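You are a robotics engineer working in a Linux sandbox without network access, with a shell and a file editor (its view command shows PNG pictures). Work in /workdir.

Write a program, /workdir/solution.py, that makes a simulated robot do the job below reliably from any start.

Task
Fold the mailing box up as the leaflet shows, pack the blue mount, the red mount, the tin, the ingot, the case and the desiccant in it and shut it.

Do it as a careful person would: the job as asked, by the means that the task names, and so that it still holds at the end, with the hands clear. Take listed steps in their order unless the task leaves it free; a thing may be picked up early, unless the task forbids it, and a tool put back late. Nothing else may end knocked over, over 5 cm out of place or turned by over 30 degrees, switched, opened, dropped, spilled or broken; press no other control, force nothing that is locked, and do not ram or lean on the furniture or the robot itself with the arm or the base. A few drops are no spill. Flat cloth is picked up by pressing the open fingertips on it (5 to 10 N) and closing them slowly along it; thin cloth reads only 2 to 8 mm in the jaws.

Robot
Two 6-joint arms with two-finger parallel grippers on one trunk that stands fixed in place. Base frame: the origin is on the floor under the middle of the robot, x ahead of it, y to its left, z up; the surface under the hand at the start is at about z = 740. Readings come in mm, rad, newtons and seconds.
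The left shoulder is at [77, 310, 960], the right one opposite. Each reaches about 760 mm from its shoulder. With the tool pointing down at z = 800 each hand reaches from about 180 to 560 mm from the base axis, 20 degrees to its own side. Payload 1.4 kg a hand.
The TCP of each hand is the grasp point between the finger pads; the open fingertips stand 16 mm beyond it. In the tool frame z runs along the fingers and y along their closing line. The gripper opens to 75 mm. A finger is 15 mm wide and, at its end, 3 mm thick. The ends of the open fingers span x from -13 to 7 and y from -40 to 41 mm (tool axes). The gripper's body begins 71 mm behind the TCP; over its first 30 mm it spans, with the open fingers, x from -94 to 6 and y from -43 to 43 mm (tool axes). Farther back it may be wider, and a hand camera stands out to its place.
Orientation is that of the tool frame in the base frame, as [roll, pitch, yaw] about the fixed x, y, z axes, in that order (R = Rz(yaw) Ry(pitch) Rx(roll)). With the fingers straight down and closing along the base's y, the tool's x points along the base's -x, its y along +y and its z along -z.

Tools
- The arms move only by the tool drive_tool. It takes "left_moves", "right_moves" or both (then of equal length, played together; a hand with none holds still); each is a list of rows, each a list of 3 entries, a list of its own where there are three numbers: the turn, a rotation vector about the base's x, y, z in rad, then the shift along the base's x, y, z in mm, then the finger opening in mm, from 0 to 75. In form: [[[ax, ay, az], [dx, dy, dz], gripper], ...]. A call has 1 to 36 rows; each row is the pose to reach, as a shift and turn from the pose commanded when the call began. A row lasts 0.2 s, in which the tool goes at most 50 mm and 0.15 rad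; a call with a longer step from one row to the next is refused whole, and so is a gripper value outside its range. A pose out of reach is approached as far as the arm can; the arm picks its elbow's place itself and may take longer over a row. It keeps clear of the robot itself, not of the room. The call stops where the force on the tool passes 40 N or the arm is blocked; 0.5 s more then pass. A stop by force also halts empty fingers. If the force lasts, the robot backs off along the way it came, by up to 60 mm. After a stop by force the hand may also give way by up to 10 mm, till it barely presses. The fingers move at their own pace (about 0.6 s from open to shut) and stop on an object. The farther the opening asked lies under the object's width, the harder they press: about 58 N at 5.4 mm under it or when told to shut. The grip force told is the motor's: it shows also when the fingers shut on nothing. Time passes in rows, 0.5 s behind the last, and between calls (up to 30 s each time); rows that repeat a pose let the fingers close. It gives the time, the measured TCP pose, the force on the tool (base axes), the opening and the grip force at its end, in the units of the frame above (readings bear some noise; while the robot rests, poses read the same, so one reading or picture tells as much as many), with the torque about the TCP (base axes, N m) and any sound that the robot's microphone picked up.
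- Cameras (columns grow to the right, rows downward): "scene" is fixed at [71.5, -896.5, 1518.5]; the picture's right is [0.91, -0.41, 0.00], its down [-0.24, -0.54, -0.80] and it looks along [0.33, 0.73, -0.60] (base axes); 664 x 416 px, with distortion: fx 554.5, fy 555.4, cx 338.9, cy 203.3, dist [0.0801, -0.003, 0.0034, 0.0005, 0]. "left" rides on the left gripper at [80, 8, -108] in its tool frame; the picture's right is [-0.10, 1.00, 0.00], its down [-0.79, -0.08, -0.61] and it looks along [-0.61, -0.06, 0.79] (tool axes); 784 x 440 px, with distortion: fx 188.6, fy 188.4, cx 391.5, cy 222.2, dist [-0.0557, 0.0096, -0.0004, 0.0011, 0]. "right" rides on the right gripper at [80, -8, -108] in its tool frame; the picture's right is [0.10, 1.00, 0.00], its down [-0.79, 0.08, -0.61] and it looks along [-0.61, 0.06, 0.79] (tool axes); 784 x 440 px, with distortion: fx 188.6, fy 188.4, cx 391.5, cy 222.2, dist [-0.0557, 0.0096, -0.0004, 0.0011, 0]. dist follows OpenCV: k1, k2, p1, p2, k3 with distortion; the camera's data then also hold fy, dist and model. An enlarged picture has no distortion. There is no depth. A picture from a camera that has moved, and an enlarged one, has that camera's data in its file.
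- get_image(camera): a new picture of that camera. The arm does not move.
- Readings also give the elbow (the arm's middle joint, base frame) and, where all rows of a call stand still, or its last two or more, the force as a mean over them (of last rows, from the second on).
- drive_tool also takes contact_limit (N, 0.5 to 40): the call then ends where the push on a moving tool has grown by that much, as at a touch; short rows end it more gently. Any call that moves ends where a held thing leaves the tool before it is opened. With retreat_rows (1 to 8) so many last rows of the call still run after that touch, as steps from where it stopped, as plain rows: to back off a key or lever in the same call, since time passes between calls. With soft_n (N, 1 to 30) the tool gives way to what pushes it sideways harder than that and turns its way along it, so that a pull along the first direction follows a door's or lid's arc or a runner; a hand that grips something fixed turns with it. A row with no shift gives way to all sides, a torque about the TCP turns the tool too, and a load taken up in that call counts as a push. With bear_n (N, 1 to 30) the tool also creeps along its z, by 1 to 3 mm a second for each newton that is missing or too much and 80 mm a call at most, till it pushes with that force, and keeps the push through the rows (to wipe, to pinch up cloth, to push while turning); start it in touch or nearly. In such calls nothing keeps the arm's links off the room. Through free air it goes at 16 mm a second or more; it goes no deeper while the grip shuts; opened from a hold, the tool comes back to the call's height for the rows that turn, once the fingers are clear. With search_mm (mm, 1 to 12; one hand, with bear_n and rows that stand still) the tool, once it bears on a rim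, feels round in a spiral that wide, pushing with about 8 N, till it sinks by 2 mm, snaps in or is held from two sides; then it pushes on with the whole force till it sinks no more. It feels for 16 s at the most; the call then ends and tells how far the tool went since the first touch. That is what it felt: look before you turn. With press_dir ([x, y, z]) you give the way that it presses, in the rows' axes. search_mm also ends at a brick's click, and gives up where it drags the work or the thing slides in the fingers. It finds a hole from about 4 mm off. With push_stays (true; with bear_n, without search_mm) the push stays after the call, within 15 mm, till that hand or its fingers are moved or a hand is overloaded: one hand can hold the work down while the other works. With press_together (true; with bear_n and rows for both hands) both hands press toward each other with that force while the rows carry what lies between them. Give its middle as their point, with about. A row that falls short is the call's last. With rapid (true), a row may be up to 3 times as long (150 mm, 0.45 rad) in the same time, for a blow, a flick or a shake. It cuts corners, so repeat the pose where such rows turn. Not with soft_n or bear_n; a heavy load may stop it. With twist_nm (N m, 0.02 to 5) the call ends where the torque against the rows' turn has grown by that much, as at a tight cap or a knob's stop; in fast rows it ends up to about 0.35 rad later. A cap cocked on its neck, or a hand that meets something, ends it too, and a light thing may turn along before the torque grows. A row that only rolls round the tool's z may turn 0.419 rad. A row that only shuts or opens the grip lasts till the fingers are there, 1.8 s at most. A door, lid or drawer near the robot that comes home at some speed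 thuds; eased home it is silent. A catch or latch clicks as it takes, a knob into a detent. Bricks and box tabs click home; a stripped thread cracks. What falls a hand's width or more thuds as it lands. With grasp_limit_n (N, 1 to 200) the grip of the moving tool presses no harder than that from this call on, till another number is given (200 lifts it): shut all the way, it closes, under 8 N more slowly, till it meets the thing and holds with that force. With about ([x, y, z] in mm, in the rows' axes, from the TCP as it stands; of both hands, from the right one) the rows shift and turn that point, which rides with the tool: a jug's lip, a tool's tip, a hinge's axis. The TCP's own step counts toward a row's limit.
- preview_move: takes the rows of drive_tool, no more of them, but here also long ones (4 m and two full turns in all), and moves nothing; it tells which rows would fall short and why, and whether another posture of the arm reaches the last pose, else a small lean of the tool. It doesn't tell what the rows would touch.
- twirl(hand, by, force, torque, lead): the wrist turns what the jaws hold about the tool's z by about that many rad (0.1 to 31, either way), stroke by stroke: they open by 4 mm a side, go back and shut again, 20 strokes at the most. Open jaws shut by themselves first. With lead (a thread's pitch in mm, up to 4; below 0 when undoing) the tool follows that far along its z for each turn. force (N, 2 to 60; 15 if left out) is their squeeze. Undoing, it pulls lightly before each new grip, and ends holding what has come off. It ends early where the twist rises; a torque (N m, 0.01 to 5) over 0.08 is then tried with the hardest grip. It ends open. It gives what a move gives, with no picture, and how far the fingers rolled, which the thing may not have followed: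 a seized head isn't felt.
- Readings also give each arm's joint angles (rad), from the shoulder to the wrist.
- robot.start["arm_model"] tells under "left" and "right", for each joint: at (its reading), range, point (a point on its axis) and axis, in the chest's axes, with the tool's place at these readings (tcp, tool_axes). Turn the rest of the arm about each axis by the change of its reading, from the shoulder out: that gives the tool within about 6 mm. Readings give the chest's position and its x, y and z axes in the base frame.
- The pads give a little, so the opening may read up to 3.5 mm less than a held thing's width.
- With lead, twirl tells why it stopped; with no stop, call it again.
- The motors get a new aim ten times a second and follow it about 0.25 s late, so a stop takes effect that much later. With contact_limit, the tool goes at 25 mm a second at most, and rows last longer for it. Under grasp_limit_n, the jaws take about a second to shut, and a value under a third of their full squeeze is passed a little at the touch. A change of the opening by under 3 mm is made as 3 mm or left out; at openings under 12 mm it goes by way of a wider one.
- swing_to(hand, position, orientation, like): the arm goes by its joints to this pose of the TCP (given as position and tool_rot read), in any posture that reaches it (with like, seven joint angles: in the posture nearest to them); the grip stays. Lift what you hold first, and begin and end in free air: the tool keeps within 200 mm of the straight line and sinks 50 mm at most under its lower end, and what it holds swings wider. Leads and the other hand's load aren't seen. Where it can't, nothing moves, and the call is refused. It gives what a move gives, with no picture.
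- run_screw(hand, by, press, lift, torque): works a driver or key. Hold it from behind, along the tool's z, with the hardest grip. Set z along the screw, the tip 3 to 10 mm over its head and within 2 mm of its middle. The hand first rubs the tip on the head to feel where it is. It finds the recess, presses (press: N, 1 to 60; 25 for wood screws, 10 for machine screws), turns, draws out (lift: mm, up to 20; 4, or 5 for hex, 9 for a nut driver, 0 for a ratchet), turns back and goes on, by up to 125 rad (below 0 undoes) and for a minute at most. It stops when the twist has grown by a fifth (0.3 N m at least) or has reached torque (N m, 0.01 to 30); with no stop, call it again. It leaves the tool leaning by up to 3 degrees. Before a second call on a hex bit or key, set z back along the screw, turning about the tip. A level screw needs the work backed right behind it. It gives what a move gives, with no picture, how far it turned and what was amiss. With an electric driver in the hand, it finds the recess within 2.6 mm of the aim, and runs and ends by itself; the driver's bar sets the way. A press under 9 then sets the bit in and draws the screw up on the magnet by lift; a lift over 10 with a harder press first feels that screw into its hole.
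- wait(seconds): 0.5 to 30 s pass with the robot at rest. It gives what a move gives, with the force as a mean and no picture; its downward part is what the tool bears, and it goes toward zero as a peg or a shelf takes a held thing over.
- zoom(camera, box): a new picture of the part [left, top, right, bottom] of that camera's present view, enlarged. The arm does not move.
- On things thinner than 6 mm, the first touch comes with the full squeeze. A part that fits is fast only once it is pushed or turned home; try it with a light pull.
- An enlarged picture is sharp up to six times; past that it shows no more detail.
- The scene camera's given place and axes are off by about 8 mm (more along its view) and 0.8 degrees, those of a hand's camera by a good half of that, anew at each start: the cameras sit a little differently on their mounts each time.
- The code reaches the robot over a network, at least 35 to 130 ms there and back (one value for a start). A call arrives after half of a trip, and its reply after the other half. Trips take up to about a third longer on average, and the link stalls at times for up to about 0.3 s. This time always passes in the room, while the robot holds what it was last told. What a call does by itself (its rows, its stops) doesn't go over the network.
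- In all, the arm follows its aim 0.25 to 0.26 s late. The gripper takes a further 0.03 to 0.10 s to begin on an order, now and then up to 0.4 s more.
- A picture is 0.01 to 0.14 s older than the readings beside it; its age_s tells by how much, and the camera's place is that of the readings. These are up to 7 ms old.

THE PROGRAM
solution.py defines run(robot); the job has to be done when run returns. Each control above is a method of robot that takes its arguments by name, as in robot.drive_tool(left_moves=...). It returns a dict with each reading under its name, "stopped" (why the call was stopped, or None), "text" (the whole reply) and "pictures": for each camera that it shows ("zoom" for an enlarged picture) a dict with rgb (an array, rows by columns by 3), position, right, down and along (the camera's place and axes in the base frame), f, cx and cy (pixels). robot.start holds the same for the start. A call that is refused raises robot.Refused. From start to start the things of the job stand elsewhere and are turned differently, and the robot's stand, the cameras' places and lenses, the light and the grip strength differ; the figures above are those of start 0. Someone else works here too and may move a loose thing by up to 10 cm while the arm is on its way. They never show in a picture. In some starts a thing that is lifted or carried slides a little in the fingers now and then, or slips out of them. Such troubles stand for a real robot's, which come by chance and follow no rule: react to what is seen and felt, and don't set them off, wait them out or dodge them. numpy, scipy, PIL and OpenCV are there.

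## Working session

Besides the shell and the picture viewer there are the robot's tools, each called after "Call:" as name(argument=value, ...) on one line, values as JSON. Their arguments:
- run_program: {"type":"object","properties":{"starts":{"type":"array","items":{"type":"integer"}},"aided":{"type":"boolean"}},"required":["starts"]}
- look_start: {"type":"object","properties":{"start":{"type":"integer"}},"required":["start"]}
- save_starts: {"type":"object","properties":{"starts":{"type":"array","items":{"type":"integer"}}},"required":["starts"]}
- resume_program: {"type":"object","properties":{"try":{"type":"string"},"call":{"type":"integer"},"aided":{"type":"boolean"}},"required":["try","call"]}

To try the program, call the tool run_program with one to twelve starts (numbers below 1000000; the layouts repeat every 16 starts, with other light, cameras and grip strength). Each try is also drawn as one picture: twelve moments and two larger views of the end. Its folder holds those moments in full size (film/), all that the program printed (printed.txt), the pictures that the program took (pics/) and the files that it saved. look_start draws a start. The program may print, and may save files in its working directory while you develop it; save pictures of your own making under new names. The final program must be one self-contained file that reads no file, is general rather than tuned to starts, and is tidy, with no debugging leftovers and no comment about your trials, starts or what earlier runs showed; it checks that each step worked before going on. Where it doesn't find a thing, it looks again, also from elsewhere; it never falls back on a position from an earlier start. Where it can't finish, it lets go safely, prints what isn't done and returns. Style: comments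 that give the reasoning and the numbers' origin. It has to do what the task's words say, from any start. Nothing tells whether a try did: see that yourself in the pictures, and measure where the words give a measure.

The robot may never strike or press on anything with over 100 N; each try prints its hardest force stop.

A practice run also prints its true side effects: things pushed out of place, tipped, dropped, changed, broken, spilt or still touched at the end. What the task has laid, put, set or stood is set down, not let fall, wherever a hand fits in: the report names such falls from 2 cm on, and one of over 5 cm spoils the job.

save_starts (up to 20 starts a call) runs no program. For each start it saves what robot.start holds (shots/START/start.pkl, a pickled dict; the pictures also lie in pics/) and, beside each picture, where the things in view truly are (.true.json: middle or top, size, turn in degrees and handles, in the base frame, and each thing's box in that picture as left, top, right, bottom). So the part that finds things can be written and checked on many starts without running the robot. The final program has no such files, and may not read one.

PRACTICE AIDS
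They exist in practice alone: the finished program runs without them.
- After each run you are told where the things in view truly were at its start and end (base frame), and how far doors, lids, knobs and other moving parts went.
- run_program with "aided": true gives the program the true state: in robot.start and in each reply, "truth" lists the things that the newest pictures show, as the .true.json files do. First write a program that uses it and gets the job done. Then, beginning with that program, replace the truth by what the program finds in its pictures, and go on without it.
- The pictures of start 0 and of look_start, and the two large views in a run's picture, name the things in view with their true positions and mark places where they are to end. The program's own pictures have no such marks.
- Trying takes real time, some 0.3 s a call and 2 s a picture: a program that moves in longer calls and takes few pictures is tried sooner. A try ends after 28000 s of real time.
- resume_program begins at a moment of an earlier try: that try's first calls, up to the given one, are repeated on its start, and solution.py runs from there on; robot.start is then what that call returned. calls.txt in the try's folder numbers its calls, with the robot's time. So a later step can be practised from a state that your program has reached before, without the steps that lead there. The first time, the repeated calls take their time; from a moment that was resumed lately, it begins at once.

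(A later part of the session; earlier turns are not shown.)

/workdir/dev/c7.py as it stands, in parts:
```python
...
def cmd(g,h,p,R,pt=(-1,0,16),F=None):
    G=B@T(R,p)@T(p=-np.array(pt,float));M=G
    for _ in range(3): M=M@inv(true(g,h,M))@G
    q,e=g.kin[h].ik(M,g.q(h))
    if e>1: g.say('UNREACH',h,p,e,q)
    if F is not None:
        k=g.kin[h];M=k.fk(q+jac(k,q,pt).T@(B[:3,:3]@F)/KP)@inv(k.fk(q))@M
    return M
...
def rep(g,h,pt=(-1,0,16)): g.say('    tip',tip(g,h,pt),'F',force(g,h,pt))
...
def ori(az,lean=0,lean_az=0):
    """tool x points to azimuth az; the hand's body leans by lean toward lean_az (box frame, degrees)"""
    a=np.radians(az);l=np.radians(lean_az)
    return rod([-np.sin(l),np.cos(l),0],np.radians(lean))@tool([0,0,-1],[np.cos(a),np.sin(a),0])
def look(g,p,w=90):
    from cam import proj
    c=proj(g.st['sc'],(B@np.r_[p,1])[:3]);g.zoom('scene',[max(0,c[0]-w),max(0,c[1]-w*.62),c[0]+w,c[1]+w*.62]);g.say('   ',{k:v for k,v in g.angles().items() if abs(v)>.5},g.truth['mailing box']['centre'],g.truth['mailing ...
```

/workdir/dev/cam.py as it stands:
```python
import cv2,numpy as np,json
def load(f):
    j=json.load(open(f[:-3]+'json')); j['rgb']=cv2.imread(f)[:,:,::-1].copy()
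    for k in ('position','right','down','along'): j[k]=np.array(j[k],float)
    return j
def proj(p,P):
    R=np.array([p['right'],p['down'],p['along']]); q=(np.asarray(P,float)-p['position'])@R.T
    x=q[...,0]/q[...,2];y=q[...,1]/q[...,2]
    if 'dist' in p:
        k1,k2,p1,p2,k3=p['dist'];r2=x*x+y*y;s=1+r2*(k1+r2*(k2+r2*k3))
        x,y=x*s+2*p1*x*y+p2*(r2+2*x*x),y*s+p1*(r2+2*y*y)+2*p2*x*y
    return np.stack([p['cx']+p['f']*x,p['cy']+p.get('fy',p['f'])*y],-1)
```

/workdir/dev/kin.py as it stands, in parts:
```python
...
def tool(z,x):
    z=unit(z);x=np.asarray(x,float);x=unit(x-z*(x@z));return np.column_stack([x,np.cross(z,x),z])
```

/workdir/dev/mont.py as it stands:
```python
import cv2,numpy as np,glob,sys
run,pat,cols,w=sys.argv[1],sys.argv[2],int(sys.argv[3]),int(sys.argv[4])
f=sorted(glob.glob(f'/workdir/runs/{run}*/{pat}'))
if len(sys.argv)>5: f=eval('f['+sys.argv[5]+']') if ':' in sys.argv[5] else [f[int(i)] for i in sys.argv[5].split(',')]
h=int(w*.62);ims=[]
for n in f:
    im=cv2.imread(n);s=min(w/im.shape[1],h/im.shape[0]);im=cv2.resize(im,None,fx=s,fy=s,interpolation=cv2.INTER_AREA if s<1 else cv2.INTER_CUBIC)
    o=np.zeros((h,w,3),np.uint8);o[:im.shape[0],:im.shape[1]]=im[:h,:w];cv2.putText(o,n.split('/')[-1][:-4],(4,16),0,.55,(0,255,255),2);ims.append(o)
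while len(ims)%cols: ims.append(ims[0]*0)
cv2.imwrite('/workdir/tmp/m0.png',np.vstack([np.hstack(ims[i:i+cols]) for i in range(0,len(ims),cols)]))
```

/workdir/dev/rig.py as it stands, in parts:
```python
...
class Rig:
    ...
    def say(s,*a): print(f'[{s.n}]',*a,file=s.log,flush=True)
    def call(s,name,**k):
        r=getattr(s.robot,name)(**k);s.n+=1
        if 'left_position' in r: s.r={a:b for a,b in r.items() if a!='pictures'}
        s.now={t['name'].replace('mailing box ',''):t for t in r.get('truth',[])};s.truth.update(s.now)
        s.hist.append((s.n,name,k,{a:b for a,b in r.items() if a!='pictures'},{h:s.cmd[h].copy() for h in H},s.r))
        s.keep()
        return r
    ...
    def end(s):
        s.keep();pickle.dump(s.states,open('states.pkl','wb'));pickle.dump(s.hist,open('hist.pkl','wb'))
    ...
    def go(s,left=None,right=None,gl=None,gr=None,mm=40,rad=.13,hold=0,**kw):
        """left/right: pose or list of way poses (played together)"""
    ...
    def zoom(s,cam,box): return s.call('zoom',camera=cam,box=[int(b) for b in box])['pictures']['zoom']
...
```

```bash
cd /workdir; cat runs/011*/log.txt; python3 dev/mont.py 011 'pics/*zoom.png' 3 460 1:10
```

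```text
[1] go l at[353.1 151.2 854.8] err[-0.6  0.1 -0.3] [-0.2  0.1  0.2] F[-0.4, -0.3, 0.4] o75.0 
[2] go l at[361.8 130.3 773.7] err[0.8 0.6 2. ] [-0.3  0.1  0.1] F[5.9, -5.3, -0.9] o75.0 
[3] go l at[361.1 129.  757.9] err[ 0.3 -0.6  3.3] [-0.3 -0.  -0.1] F[0.8, 0.1, 3.3] o75.0 
[4] go l at[360.6 129.7 757.3] err[19.1 -4.  17.4] [-0.6 -3.8 -0.4] F[-3.8, 2.2, 10.3] o74.8 
[4]     tip [-72.9  29.7   5.2] F [ 0.1  0.1 -8.3]
[4]     tip [-147.8   30.2    0.9] F [-2.1 -0.  -8.9]
[5]     {} [468.0, 92.0, 741.0] -3.0
[7] go l at[358.1 129.2 756.7] err[16.3 -4.3 16.4] [-0.6 -3.2 -0.3] F[0.5, -0.7, 7.5] o67.7 
[7] 0 68.0 -4.0 0.0
[7]     tip [-78.9  29.1   4. ] F [ 0.3  0.2 -8.2]
[8]     {} [468.0, 92.0, 741.0] -3.0
[9] go l at[357.  130.5 757.3] err[14.2 -2.2 15. ] [ 0.2 -3.8 -0.4] F[-5.5, 2.7, 8.0] o64.8 
[9] 3 64.98279311263455 -1.7844890979554373 0.9
[9]     tip [-81.8  30.5   3.6] F [ 0.2  0.  -7.8]
[10]     {'left side': 0.6} [467.0, 92.0, 741.0] -3.0
[11] go l at[358.8 129.5 761. ] err[11.2 -1.2 14.9] [ 0.5 -3.4 -0.2] F[-3.0, 1.4, 7.3] o62.4 
[11] 10 61.83511639876169 3.746810801255519 3.8
[11]     tip [-82.7  29.6   4. ] F [-0.   0.1 -7.8]
[12]     {'left side': 7.4} [468.0, 92.0, 741.0] -3.0
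[13] go l at[361.2 129.1 766.3] err[ 4.8  1.3 16.6] [ 1.1 -1.7  0. ] F[-2.5, 1.8, 6.8] o58.3 
[13] 20 58.45780878163258 12.310013903713422 0.1
[13]     tip [-84.4  29.3   3.9] F [-0.1  0.1 -7.8]
[14]     {'left side': 0.6} [469.0, 92.0, 741.0] -3.0
[15] go l at[366.  128.5 771.1] err[-0.6  3.3 20.3] [ 1.6 -0.4  0.2] F[4.6, -3.6, 7.6] o55.1 
[15] 30 55.97540485668465 21.388875811441313 0.1
[15]     tip [-83.8  28.9   4. ] F [-0.3  0.1 -8. ]
[16]     {'left side': 0.6} [468.0, 92.0, 741.0] -3.0
[17] go l at[370.8 128.4 776. ] err[-5.8  5.1 26.9] [2.1 1.6 0.5] F[3.5, -2.3, 6.7] o55.1 
[17] 40 53.55167472428806 31.18021754304924 0.0
[17]     tip [-84.3  29.    4.3] F [-0.7  0.1 -8.3]
[18]     {'left side': 0.6} [468.0, 92.0, 741.0] -3.0
[19] go l at[359.  130.3 782.9] err[-1.7  2.6 11. ] [0.7 0.8 0.2] F[1.9, -2.7, 3.3] o74.6 
[20]     {'left side': 0.6} [467.0, 93.0, 741.0] -3.0
[22]     {'left side': 0.6} [467.0, 93.0, 741.0] -3.0
```

View /workdir/tmp/m0.png

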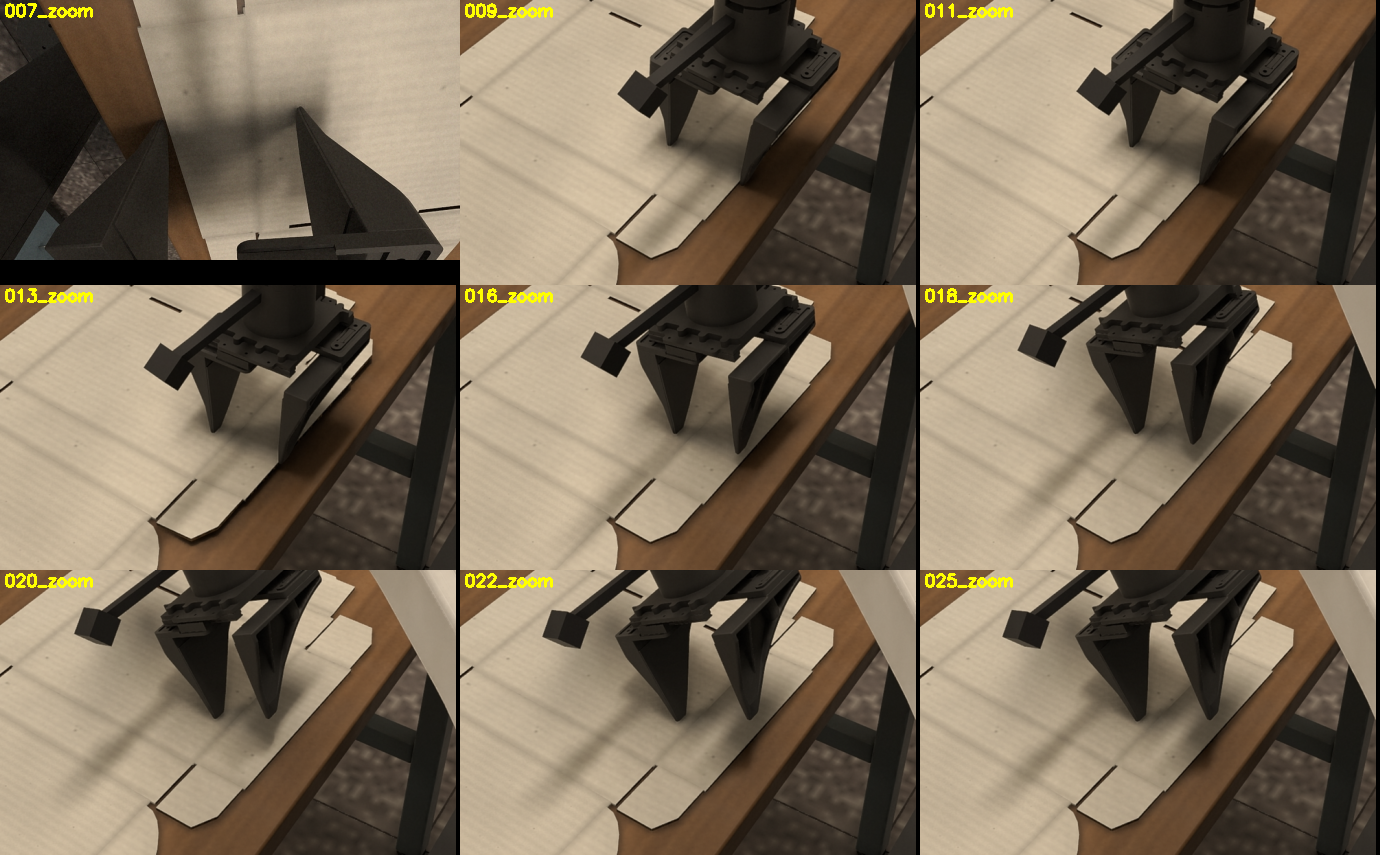

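```bash
cd /workdir; cat > dev/exp.py <<'E'
from c7 import *
from cam import proj
def run(robot):
    g=Rig(robot,('011',4))
    try: main(g,robot)
    finally: g.end()
def main(g,robot):
    v=30
    def P(d,phi,D,F=None,z=4): return cmd(g,'left',[-96.5+d,v,z],ori(90,phi,0),(-1,D/2,16),F)
    def st(r): g.say('grip',r['left_grip_force'],r['left_opening']);rep(g,'left',(-1,r['left_opening']/2,16));look(g,[-110,v,30])
    F=[0,0,-14]
    r=g.go(left=P(22,-3,71,F),gl=0,grasp_limit_n=6,hold=5);st(r);g.zoom('left',[242,120,542,300])
    W=[]
    for th in (5,10,20,30,38):
        d=20;a=np.radians(th);D=np.hypot(d+48*np.cos(a),48*np.sin(a));phi=np.degrees(np.arctan2(48*np.sin(a),d+48*np.cos(a)))-3
        W.append(P(d,phi,D,F))
    r=g.go(left=W,mm=15,rad=.08);st(r)
    r=g.call('wait',seconds=2);st(r)
    r=g.go(left=P(d,phi,75,[0,0,-3]),gl=75);st(r)
    g.call('wait',seconds=10);look(g,[-110,v,30])
E
```

```text
(no output)
```

Call:
resume_program(try="011_start7", call=4, aided=true)

```text
start 7: the program ran to its end; ended at 26 s after 11 calls; force stops 0; side effects: rt box is still touched; picture: runs/012_start7/film.png
truly, at the start (base frame, mm): mailing box middle [468.0, 92.0, 741.0], turned -3.0 degrees; blue mount middle [373.0, -186.0, 749.0], turned -61.0 degrees; mailing box inside top [468.0, 94.0, 743.0], turned -3.0 degrees; red mount middle [502.0, -272.0, 749.0], turned -158.0 degrees; tin middle [481.0, -377.0, 750.0], turned 49.0 degrees; ingot middle [696.0, -197.0, 748.0], turned -62.0 degrees; case middle [607.0, -236.0, 749.0], turned 175.0 degrees; desiccant middle [401.0, -302.0, 751.0], turned 25.0 degrees; mailing box left front ear middle [342.0, -14.0, 741.0], turned to -0.0 degrees (shut 90.0, open 0.0); mailing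 box left side middle [348.0, 99.0, 741.0], turned to 0.0 degrees (shut 90.0, open 0.0); mailing box left back ear middle [354.0, 209.0, 741.0], turned to 0.0 degrees (shut 90.0, open 0.0); mailing box front wall middle [463.0, -18.0, 741.0], turned to -0.0 degrees (shut 90.0, open 0.0); mailing box wall top middle [461.0, -45.0, 741.0], turned to -0.0 degrees (shut 90.0, open 0.0); mailing box inner wall middle [460.0, -72.0, 741.0], turned to 0.0 degrees (shut 90.0, open 0.0); mailing box back wall middle [474.0, 203.0, 741.0], turned to -0.0 degrees (shut 90.0, open 0.0); mailing box left lid wing middle [369.0, 317.0, 741.0], turned to 0.0 degrees (shut 90.0, open 0.0)
truly, at the end (base frame, mm): mailing box middle [458.0, 92.0, 741.0], turned -4.0 degrees; blue mount middle [373.0, -186.0, 749.0], turned -61.0 degrees; mailing box inside top [458.0, 94.0, 743.0], turned -4.0 degrees; red mount middle [502.0, -272.0, 749.0], turned -158.0 degrees; tin middle [481.0, -377.0, 750.0], turned 49.0 degrees; ingot middle [696.0, -197.0, 748.0], turned -62.0 degrees; case middle [607.0, -236.0, 749.0], turned 175.0 degrees; desiccant middle [401.0, -302.0, 751.0], turned 25.0 degrees; mailing box left side middle [338.0, 100.0, 742.0], turned to 0.2 degrees (shut 90.0, open 0.0); mailing box left back ear middle [345.0, 210.0, 742.0], turned to 0.1 degrees (shut 90.0, open 0.0); mailing box back wall middle [465.0, 203.0, 742.0], turned to 0.0 degrees (shut 90.0, open 0.0); mailing box left front ear middle [331.0, -12.0, 742.0], turned to -0.0 degrees (shut 90.0, open 0.0); mailing box front wall middle [451.0, -18.0, 742.0], turned to 0.0 degrees (shut 90.0, open 0.0); mailing box left lid wing middle [361.0, 318.0, 742.0], turned to 0.0 degrees (shut 90.0, open 0.0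); mailing box wall top middle [449.0, -46.0, 742.0], turned to -0.0 degrees (shut 90.0, open 0.0); mailing box lid middle [471.0, 308.0, 742.0], turned to -0.0 degrees (shut 90.0, open 0.0)
truly, parts that move: mailing box left front ear turns from 90 (shut) to 0 (open) degrees: -0 at the start, -0 to -0 on the way, -0 at the end; mailing box left side turns from 90 (shut) to 0 (open) degrees: 0 at the start, 0 to 0.2 on the way, 0.2 at the end; mailing box left back ear turns from 90 (shut) to 0 (open) degrees: 0 at the start, 0 to 0.1 on the way, 0.1 at the end; mailing box front wall turns from 90 (shut) to 0 (open) degrees: -0 at the start, -0 to -0 on the way, 0 at the end; mailing box wall top turns from 90 (shut) to 0 (open) degrees: -0 at the start, -0 to -0 on the way, -0 at the end; mailing box inner wall turns from 90 (shut) to 0 (open) degrees: 0 at the start, 0 to 0 on the way, 0 at the end; mailing box back wall turns from 90 (shut) to 0 (open) degrees: -0 at the start, -0 to 0.1 on the way, 0 at the end; mailing box left lid wing turns from 90 (shut) to 0 (open) degrees: 0 at the start, 0 to 0 on the way, 0 at the end
```

```bash
cd /workdir; cat runs/012*/log.txt; cat runs/012*/calls.txt | head -8; python3 dev/mont.py 012 'pics/*zoom.png' 3 460
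```

```text
[5] go l at[358.4 129.6 756.4] err[29.6 -6.6 26.1] [-0.3 -6.8 -0.6] F[0.2, -0.3, 15.3] o67.3 
[5] grip 9.5 67.3
[5]     tip [-79.1  29.5   3.3] F [ -0.3   0.1 -12.8]
[6]     {} [467.0, 92.0, 741.0] -3.0
[8] go l at[374.6 127.3 770.8] err[-4.1  6.1 35.4] [2.6 0.4 0.4] F[-7.3, 4.6, 13.8] o51.3 
[8] grip 0.0 51.3
[8]     tip [-78.2  28.    3.4] F [ -0.5   0.1 -12.9]
[9]     {} [466.0, 92.0, 741.0] -3.0
[10] grip 0.1 7.8
[10]     tip [-88.5  26.5   4. ] F [ -2.1  -0.1 -10.3]
[11]     {} [456.0, 90.0, 741.0] -4.0
[12] go l at[356.8 129.3 779.4] err[-11.1   1.5  10.7] [1.  2.8 0.3] F[-0.4, -0.6, 3.1] o74.5 
[12] grip 0.1 74.5
[12]     tip [-87.6  29.4   4.7] F [ 1.4  0.4 -3. ]
[13]     {} [458.0, 92.0, 741.0] -4.0
[15]     {} [458.0, 92.0, 741.0] -4.0
1 3.4 s drive_tool
2 4.7 s drive_tool
3 5.9 s drive_tool
4 7.3 s drive_tool
5 9.2 s drive_tool
6 9.3 s zoom
7 9.4 s zoom
8 11.5 s drive_tool
```

View /workdir/tmp/m0.png

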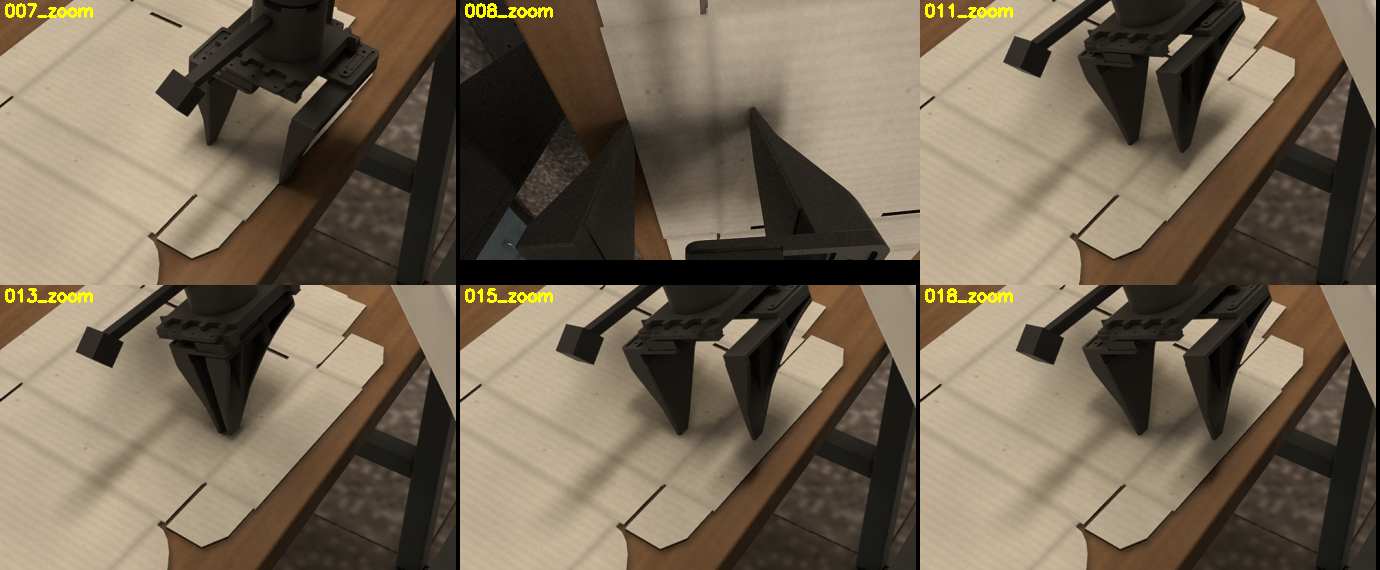

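```bash
cd /workdir; cat > dev/exp.py <<'E'
from c7 import *
def run(robot):
    g=Rig(robot)
    try: main(g,robot)
    finally: g.end()
def aim(h,p,tilt=0,roll=0,side=0):
    b=np.array([60,300 if h=='left' else -300]);a=np.arctan2(p[1]-b[1],p[0]-b[0])
    t=np.radians(tilt)
    R=rod([0,0,1],a)@rod([1,0,0],np.radians(side))@tool([np.sin(t),0,-np.cos(t)],[-np.cos(t),0,-np.sin(t)])@rod([0,0,1],np.radians(roll))
    return T(R,p)
def main(g,robot):
    rng=np.random.default_rng(0);out=[]
    g.go(left=aim('left',[380,220,850],15),right=aim('right',[380,-220,850],15),gl=0,gr=0)
    def row(h,P,o): return [tov(P[:3,:3]@g.cmd[h][:3,:3].T).tolist(),(P[:3,3]-g.cmd[h][:3,3]).tolist(),o]
    for i in range(160):
        o=0 if i<110 else 75
        if i==110: g.go(gl=75,gr=75,hold=3)
        pr=np.array([rng.uniform(340,420),rng.uniform(-40,0),800]);pl=pr+[rng.uniform(-60,60),-30,rng.uniform(-30,30)]
        R1=aim('right',pr,rng.uniform(0,45),rng.uniform(-100,100),rng.uniform(-25,25));L1=aim('left',pl,rng.uniform(0,45),rng.uniform(-100,100),rng.uniform(-25,25))
        R0=T(p=[0,-120,0])@R1;L0=T(p=[0,260,0])@L1
        r=g.call('preview_move',left_moves=[row('left',P,o) for P in (L0,L0,L1)],right_moves=[row('right',P,o) for P in (R0,R1,R1)])
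        out.append((L0,L1,R1,o,r['text']));g.say(r['text'][:220])
    pickle.dump(out,open('prev.pkl','wb'))
E
```

```text
(no output)
```

Call:
run_program(starts=[7])

```text
start 7: the program ran to its end; ended at 18 s after 162 calls; force stops 0; side effects: none; picture: runs/013_start7/film.png
truly, at the start (base frame, mm): mailing box middle [468.0, 92.0, 741.0], turned -3.0 degrees; blue mount middle [373.0, -186.0, 749.0], turned -61.0 degrees; mailing box inside top [468.0, 94.0, 743.0], turned -3.0 degrees; red mount middle [502.0, -272.0, 749.0], turned -158.0 degrees; tin middle [481.0, -377.0, 750.0], turned 49.0 degrees; ingot middle [696.0, -197.0, 748.0], turned -62.0 degrees; case middle [607.0, -236.0, 749.0], turned 175.0 degrees; desiccant middle [401.0, -302.0, 751.0], turned 25.0 degrees; mailing box left front ear middle [342.0, -14.0, 741.0], turned to -0.0 degrees (shut 90.0, open 0.0); mailing box left side middle [348.0, 99.0, 741.0], turned to 0.0 degrees (shut 90.0, open 0.0); mailing box left back ear middle [354.0, 209.0, 741.0], turned to 0.0 degrees (shut 90.0, open 0.0); mailing box front wall middle [463.0, -18.0, 741.0], turned to -0.0 degrees (shut 90.0, open 0.0); mailing box wall top middle [461.0, -45.0, 741.0], turned to -0.0 degrees (shut 90.0, open 0.0); mailing box inner wall middle [460.0, -72.0, 741.0], turned to 0.0 degrees (shut 90.0, open 0.0); mailing box back wall middle [474.0, 203.0, 741.0], turned to -0.0 degrees (shut 90.0, open 0.0); mailing box left lid wing middle [369.0, 317.0, 741.0], turned to 0.0 degrees (shut 90.0, open 0.0)
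truly, at the end (base frame, mm): mailing box middle [468.0, 92.0, 741.0], turned -3.0 degrees; blue mount middle [373.0, -186.0, 749.0], turned -61.0 degrees; mailing box inside top [468.0, 94.0, 743.0], turned -3.0 degrees; red mount middle [502.0, -272.0, 749.0], turned -158.0 degrees; tin middle [481.0, -377.0, 750.0], turned 49.0 degrees; ingot middle [696.0, -197.0, 748.0], turned -62.0 degrees; case middle [607.0, -236.0, 749.0], turned 175.0 degrees; desiccant middle [401.0, -302.0, 751.0], turned 25.0 degrees; mailing box left back ear middle [354.0, 209.0, 741.0], turned to 0.0 degrees (shut 90.0, open 0.0); mailing box back wall middle [474.0, 203.0, 741.0], turned to -0.0 degrees (shut 90.0, open 0.0); mailing box left lid wing middle [369.0, 317.0, 741.0], turned to 0.0 degrees (shut 90.0, open 0.0); mailing box left side middle [348.0, 99.0, 741.0], turned to 0.0 degrees (shut 90.0, open 0.0); mailing box lid middle [479.0, 308.0, 741.0], turned to 0.0 degrees (shut 90.0, open 0.0); mailing box inner wall middle [460.0, -72.0, 741.0], turned to 0.0 degrees (shut 90.0, open 0.0); mailing box wall top middle [461.0, -45.0, 741.0], turned to -0.0 degrees (shut 90.0, open 0.0); mailing box left front ear middle [342.0, -14.0, 741.0], turned to -0.0 degrees (shut 90.0, open 0.0)
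truly, parts that move: mailing box left front ear turns from 90 (shut) to 0 (open) degrees: -0 at the start, -0 to -0 on the way, -0 at the end; mailing box left side turns from 90 (shut) to 0 (open) degrees: 0 at the start, 0 to 0 on the way, 0 at the end; mailing box left back ear turns from 90 (shut) to 0 (open) degrees: 0 at the start, 0 to 0 on the way, 0 at the end; mailing box front wall turns from 90 (shut) to 0 (open) degrees: -0 at the start, -0 to -0 on the way, -0 at the end; mailing box wall top turns from 90 (shut) to 0 (open) degrees: -0 at the start, -0 to -0 on the way, -0 at the end; mailing box inner wall turns from 90 (shut) to 0 (open) degrees: 0 at the start, 0 to 0 on the way, 0 at the end; mailing box back wall turns from 90 (shut) to 0 (open) degrees: -0 at the start, -0 to -0 on the way, -0 at the end; mailing box left lid wing turns from 90 (shut) to 0 (open) degrees: 0 at the start, 0 to 0 on the way, 0 at the end
```

```bash
cd /workdir; head -12 runs/013*/log.txt
```

```text
[1] go l at[381.1 219.8 851. ] err[ 1.1 -0.2  1. ] [ 0.3 -0.2  0.2] F[-2.2, -0.6, 1.5] o0.0 r at[ 380.4 -219.4  852. ] err[0.4 0.6 2. ] [ 0.3 -0.1 -0.4] F[-1.8, -0.9, 1.8] o0.0 
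[2] left hand would fall short: row 3 (row 3: the arm would meet the other arm; short by 79.0 mm and 0.0 rad; another posture of the arm reaches the last pose)
[3] left hand would fall short: row 3 (row 3: the arm would meet the other arm; short by 24.0 mm and 0.0 rad; another posture of the arm reaches the last pose)
[4] left hand would fall short: row 3 (row 3: the arm would meet the other arm; short by 28.0 mm and 0.0 rad; another posture of the arm reaches the last pose)
[5] left hand would fall short: row 3 (row 3: the arm would meet the other arm; short by 50.0 mm and 0.0 rad; another posture of the arm reaches the last pose)
[6] left hand would fall short: row 3 (row 3: the arm would meet the other arm; short by 91.0 mm and 0.0 rad; another posture of the arm reaches the last pose)
[7] left hand would fall short: row 3 (row 3: the arm would meet the other arm; short by 43.0 mm and 0.0 rad; another posture of the arm reaches the last pose)
[8] left hand would fall short: row 3 (row 3: the arm would meet the other arm; short by 71.0 mm and 0.0 rad; another posture of the arm reaches the last pose)
[9] left hand would fall short: row 2, 3 (row 2: joint 6 at its end (1 is at the shoulder); short by 3.0 mm and 0.035 rad; another posture of the arm reaches the last pose)
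[10] every row is in reach
[11] left hand would fall short: row 3 (row 3: the arm would meet the other arm; short by 10.0 mm and 0.0 rad; another posture of the arm reaches the last pose)
[12] left hand would fall short: row 3 (row 3: the arm would meet the other arm; short by 71.0 mm and 0.0 rad; another posture of the arm reaches the last pose)
```

```bash
cd /workdir; ls; ls dev runs tmp; cat dev/kin.py dev/rig.py dev/c7.py
```

```text
dev
pics
runs
shots
solution.py
start0
tmp
dev:
__pycache__
c7.py
cam.py
exp.py
flat.py
kin.py
mont.py
rig.py

runs:
002_start15
003_start15
004_start15
005_start7
006_start7
007_start7
008_start7
009_start7
010_start7
011_start7
012_start7
013_start7

tmp:
cal.py
cal2.py
cal7.pkl
cal7_left.pkl
cal7_right.pkl
carve.py
geo.py
leaf.py
leaflet.png
m0.png
m1.png
reach.py
rect.py
stiff.py
top.py
import numpy as np
from scipy.spatial.transform import Rotation as Rot
def rv(v): return Rot.from_rotvec(v).as_matrix()
def tov(R): return Rot.from_matrix(R).as_rotvec()
def unit(v): v=np.asarray(v,float); return v/np.linalg.norm(v)
def rod(a,t):
    K=np.array([[0,-a[2],a[1]],[a[2],0,-a[0]],[-a[1],a[0],0]]); return np.eye(3)+np.sin(t)*K+(1-np.cos(t))*K@K
def T(R=np.eye(3),p=(0,0,0)):
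    M=np.eye(4);M[:3,:3]=R;M[:3,3]=p;return M
def inv(M): return T(M[:3,:3].T,-M[:3,:3].T@M[:3,3])
J=[0,1,3,4,5,6]
class Kin:
    def __init__(s,m,chest=(0,0,960)):
        s.q0=np.array(m['at'])[J];s.lim=np.array(m['range'])[J]
        s.p=np.array(m['point'])[J]+chest;s.a=np.array([unit(m['axis'][j]) for j in J])
        s.T0=T(Rot.from_matrix(np.array(m['tool_axes']).T).as_matrix(),np.array(m['tcp'])+chest)
    def fk(s,q,full=False):
        M=np.eye(4);P=[];A=[]
        for i in range(6):
            P.append(M[:3,:3]@s.p[i]+M[:3,3]);A.append(M[:3,:3]@s.a[i])
            R=rod(s.a[i],q[i]-s.q0[i]);M=M@T(R,s.p[i]-R@s.p[i])
        M=M@s.T0
        return (M,np.array(P),np.array(A)) if full else M
    def ik(s,G,q=None,n=40):
        q=(s.q0 if q is None else q).copy()
        for _ in range(n):
            M,P,A=s.fk(q,True)
            e=np.r_[G[:3,3]-M[:3,3],200*tov(G[:3,:3]@M[:3,:3].T)]
            if np.linalg.norm(e)<.1: break
            Jm=np.vstack([np.cross(A,M[:3,3]-P).T,200*A.T])
            d=np.linalg.solve(Jm.T@Jm+100*np.eye(6),Jm.T@e);d*=min(1,.4/np.abs(d).max())
            q=np.clip(q+d,s.lim[:,0],s.lim[:,1])
        return q,np.linalg.norm(e)
def tool(z,x):
    z=unit(z);x=np.asarray(x,float);x=unit(x-z*(x@z));return np.column_stack([x,np.cross(z,x),z])
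import numpy as np, pickle, os, glob
from kin import *
np.set_printoptions(precision=1,suppress=True,linewidth=200)
H=('left','right')
def pose(r,h): return T(Rot.from_euler('xyz',r[h+'_tool_rot']).as_matrix(),r[h+'_position'])
def lerp(A,B,t): return T(rv(t*tov(B[:3,:3]@A[:3,:3].T))@A[:3,:3],A[:3,3]+t*(B[:3,3]-A[:3,3]))
def nrows(A,B,mm,rad): return max(1,int(np.ceil(max(np.linalg.norm(B[:3,3]-A[:3,3])/mm,np.linalg.norm(tov(B[:3,:3]@A[:3,:3].T))/rad))))
class Rig:
    def __init__(s,robot,frm=None):
        s.robot=robot;s.r=robot.start;s.n=0;s.log=open('log.txt','w');s.hist=[];s.st={};s.states={}
        if frm:
            d=pickle.load(open(glob.glob(f'/workdir/runs/{frm[0]}*/states.pkl')[0],'rb'))
            s.n=frm[1];s.cmd,s.grip,s.kin,s.r,s.st=pickle.loads(d[s.n]);s.states={k:v for k,v in d.items() if k<=s.n}
        else:
            s.cmd={h:pose(s.r,h) for h in H};s.grip={h:75. for h in H}
            s.kin={h:Kin(s.r['arm_model'][h]) for h in H}
        s.truth={t['name'].replace('mailing box ',''):t for t in robot.start.get('truth',[])}
    def say(s,*a): print(f'[{s.n}]',*a,file=s.log,flush=True)
    def call(s,name,**k):
        r=getattr(s.robot,name)(**k);s.n+=1
        if 'left_position' in r: s.r={a:b for a,b in r.items() if a!='pictures'}
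        s.now={t['name'].replace('mailing box ',''):t for t in r.get('truth',[])};s.truth.update(s.now)
        s.hist.append((s.n,name,k,{a:b for a,b in r.items() if a!='pictures'},{h:s.cmd[h].copy() for h in H},s.r))
        s.keep()
        return r
    def keep(s): s.states[s.n]=pickle.dumps((s.cmd,s.grip,s.kin,s.r,s.st))
    def end(s):
        s.keep();pickle.dump(s.states,open('states.pkl','wb'));pickle.dump(s.hist,open('hist.pkl','wb'))
    def at(s,h): return pose(s.r,h)
    def q(s,h): return np.array(s.r[h+'_joint angles'])[J]
    def go(s,left=None,right=None,gl=None,gr=None,mm=40,rad=.13,hold=0,**kw):
        """left/right: pose or list of way poses (played together)"""
        W={h:(w if isinstance(w,list) else [w]) for h,w in zip(H,(left,right)) if w is not None}
        for h,g in zip(H,(gl,gr)):
            if g is not None:
                s.grip[h]=g;W.setdefault(h,[s.cmd[h]])
        m=max(map(len,W.values()));rows={h:[] for h in W};cur={h:s.cmd[h] for h in W}
        for i in range(m):
            nx={h:W[h][min(i,len(W[h])-1)] for h in W};n=max(nrows(cur[h],nx[h],mm,rad) for h in W)
            for h in W: rows[h]+=[lerp(cur[h],nx[h],(j+1)/n) for j in range(n)]
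            cur=nx
        for h in W: rows[h]+=[cur[h]]*hold
        N=len(next(iter(rows.values())))
        for i in range(0,N,36):
            k={h+'_moves':[[tov(P[:3,:3]@s.cmd[h][:3,:3].T).tolist(),(P[:3,3]-s.cmd[h][:3,3]).tolist(),float(s.grip[h])] for P in rows[h][i:i+36]] for h in W}
            for h in W: s.cmd[h]=rows[h][i:i+36][-1]
            r=s.call('drive_tool',**k,**kw)
            if r['stopped'] or 'bear_n' in kw or 'soft_n' in kw:
                for h in W: s.cmd[h]=s.at(h)
                s.keep()
            for h in W:
                if f'{h} hand out of reach' in r['text']: s.cmd[h]=s.at(h);s.keep()
            extra=[l for l in r['text'].split('\n') if not any(l.startswith(p) for p in ('t:','left_','right_','chest','left joints','right joints'))]
            s.say('go',*[f"{h[0]} at{s.at(h)[:3,3]} err{s.at(h)[:3,3]-s.cmd[h][:3,3]} {np.degrees(tov(s.at(h)[:3,:3]@s.cmd[h][:3,:3].T))} F{r[h+'_contact_force']} o{r[h+'_opening']}" for h in W],r['stopped'] or '',*[e[:160].replace('hand out of reach, approached as far as the arm can','SHORT') for e in extra])
            if r['stopped']: break
        return r
    def zoom(s,cam,box): return s.call('zoom',camera=cam,box=[int(b) for b in box])['pictures']['zoom']
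    def pic(s,cam): return s.call('get_image',camera=cam)['pictures'][cam]
    def angles(s): return {n:t['now'] for n,t in s.now.items() if 'now' in t}
from rig import *
X={h:pickle.load(open(f'/workdir/tmp/cal7_{h}.pkl','rb')) for h in H}
B=T(rod([0,0,1],np.radians(-3.05)),[468.3,92.3,740])
TIP=T(p=[-1,0,16])
def true(g,h,M,q=None):
    k=g.kin[h];x=X[h]
    if q is None: q,e=k.ik(M,g.q(h))
    M0,P,A=k.fk(q,True)
    ms=[(1.5,(P[1]+P[2])/2,2),(1.0,(P[2]+P[3])/2,3),(.4,P[4],4),(.9,(M@[-44,0,-100,1])[:3],6)]
    tau=np.array([sum(m*9.81e-3*np.cross(c-P[i],[0,0,-1])@A[i] for m,c,n in ms if i<n) for i in range(6)])
    dq=np.radians(x[:6])+np.radians(np.r_[0,x[12:16],0])*tau
    return T(rv(np.radians(x[16:19])),x[19:22])@k.fk(q+dq)@inv(M0)@M
KP=np.array([80,80,80,10,10,10.])
def jac(k,q,pt):
    M,P,A=k.fk(q,True);return np.cross(A,(M@np.r_[pt,1])[:3]-P).T/1000
def cmd(g,h,p,R,pt=(-1,0,16),F=None):
    G=B@T(R,p)@T(p=-np.array(pt,float));M=G
    for _ in range(3): M=M@inv(true(g,h,M))@G
    q,e=g.kin[h].ik(M,g.q(h))
    if e>1: g.say('UNREACH',h,p,e,q)
    if F is not None:
        k=g.kin[h];M=k.fk(q+jac(k,q,pt).T@(B[:3,:3]@F)/KP)@inv(k.fk(q))@M
    return M
def force(g,h,pt=(-1,0,16)):
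    k=g.kin[h];Jv=jac(k,g.q(h),pt);d=((g.cmd[h]-g.at(h))@np.r_[pt,1])[:3]/1000
    return B[:3,:3].T@np.linalg.solve(Jv@np.diag(1/KP)@Jv.T,d)
def rep(g,h,pt=(-1,0,16)): g.say('    tip',tip(g,h,pt),'F',force(g,h,pt))
def tip(g,h,pt=(-1,0,16),B=B): return (inv(B)@true(g,h,g.at(h),g.q(h))@np.r_[pt,1])[:3]
def ori(az,lean=0,lean_az=0):
    """tool x points to azimuth az; the hand's body leans by lean toward lean_az (box frame, degrees)"""
    a=np.radians(az);l=np.radians(lean_az)
    return rod([-np.sin(l),np.cos(l),0],np.radians(lean))@tool([0,0,-1],[np.cos(a),np.sin(a),0])
def look(g,p,w=90):
    from cam import proj
    c=proj(g.st['sc'],(B@np.r_[p,1])[:3]);g.zoom('scene',[max(0,c[0]-w),max(0,c[1]-w*.62),c[0]+w,c[1]+w*.62]);g.say('   ',{k:v for k,v in g.angles().items() if abs(v)>.5},g.truth['mailing box']['centre'],g.truth['mailing box']['yaw'])
```

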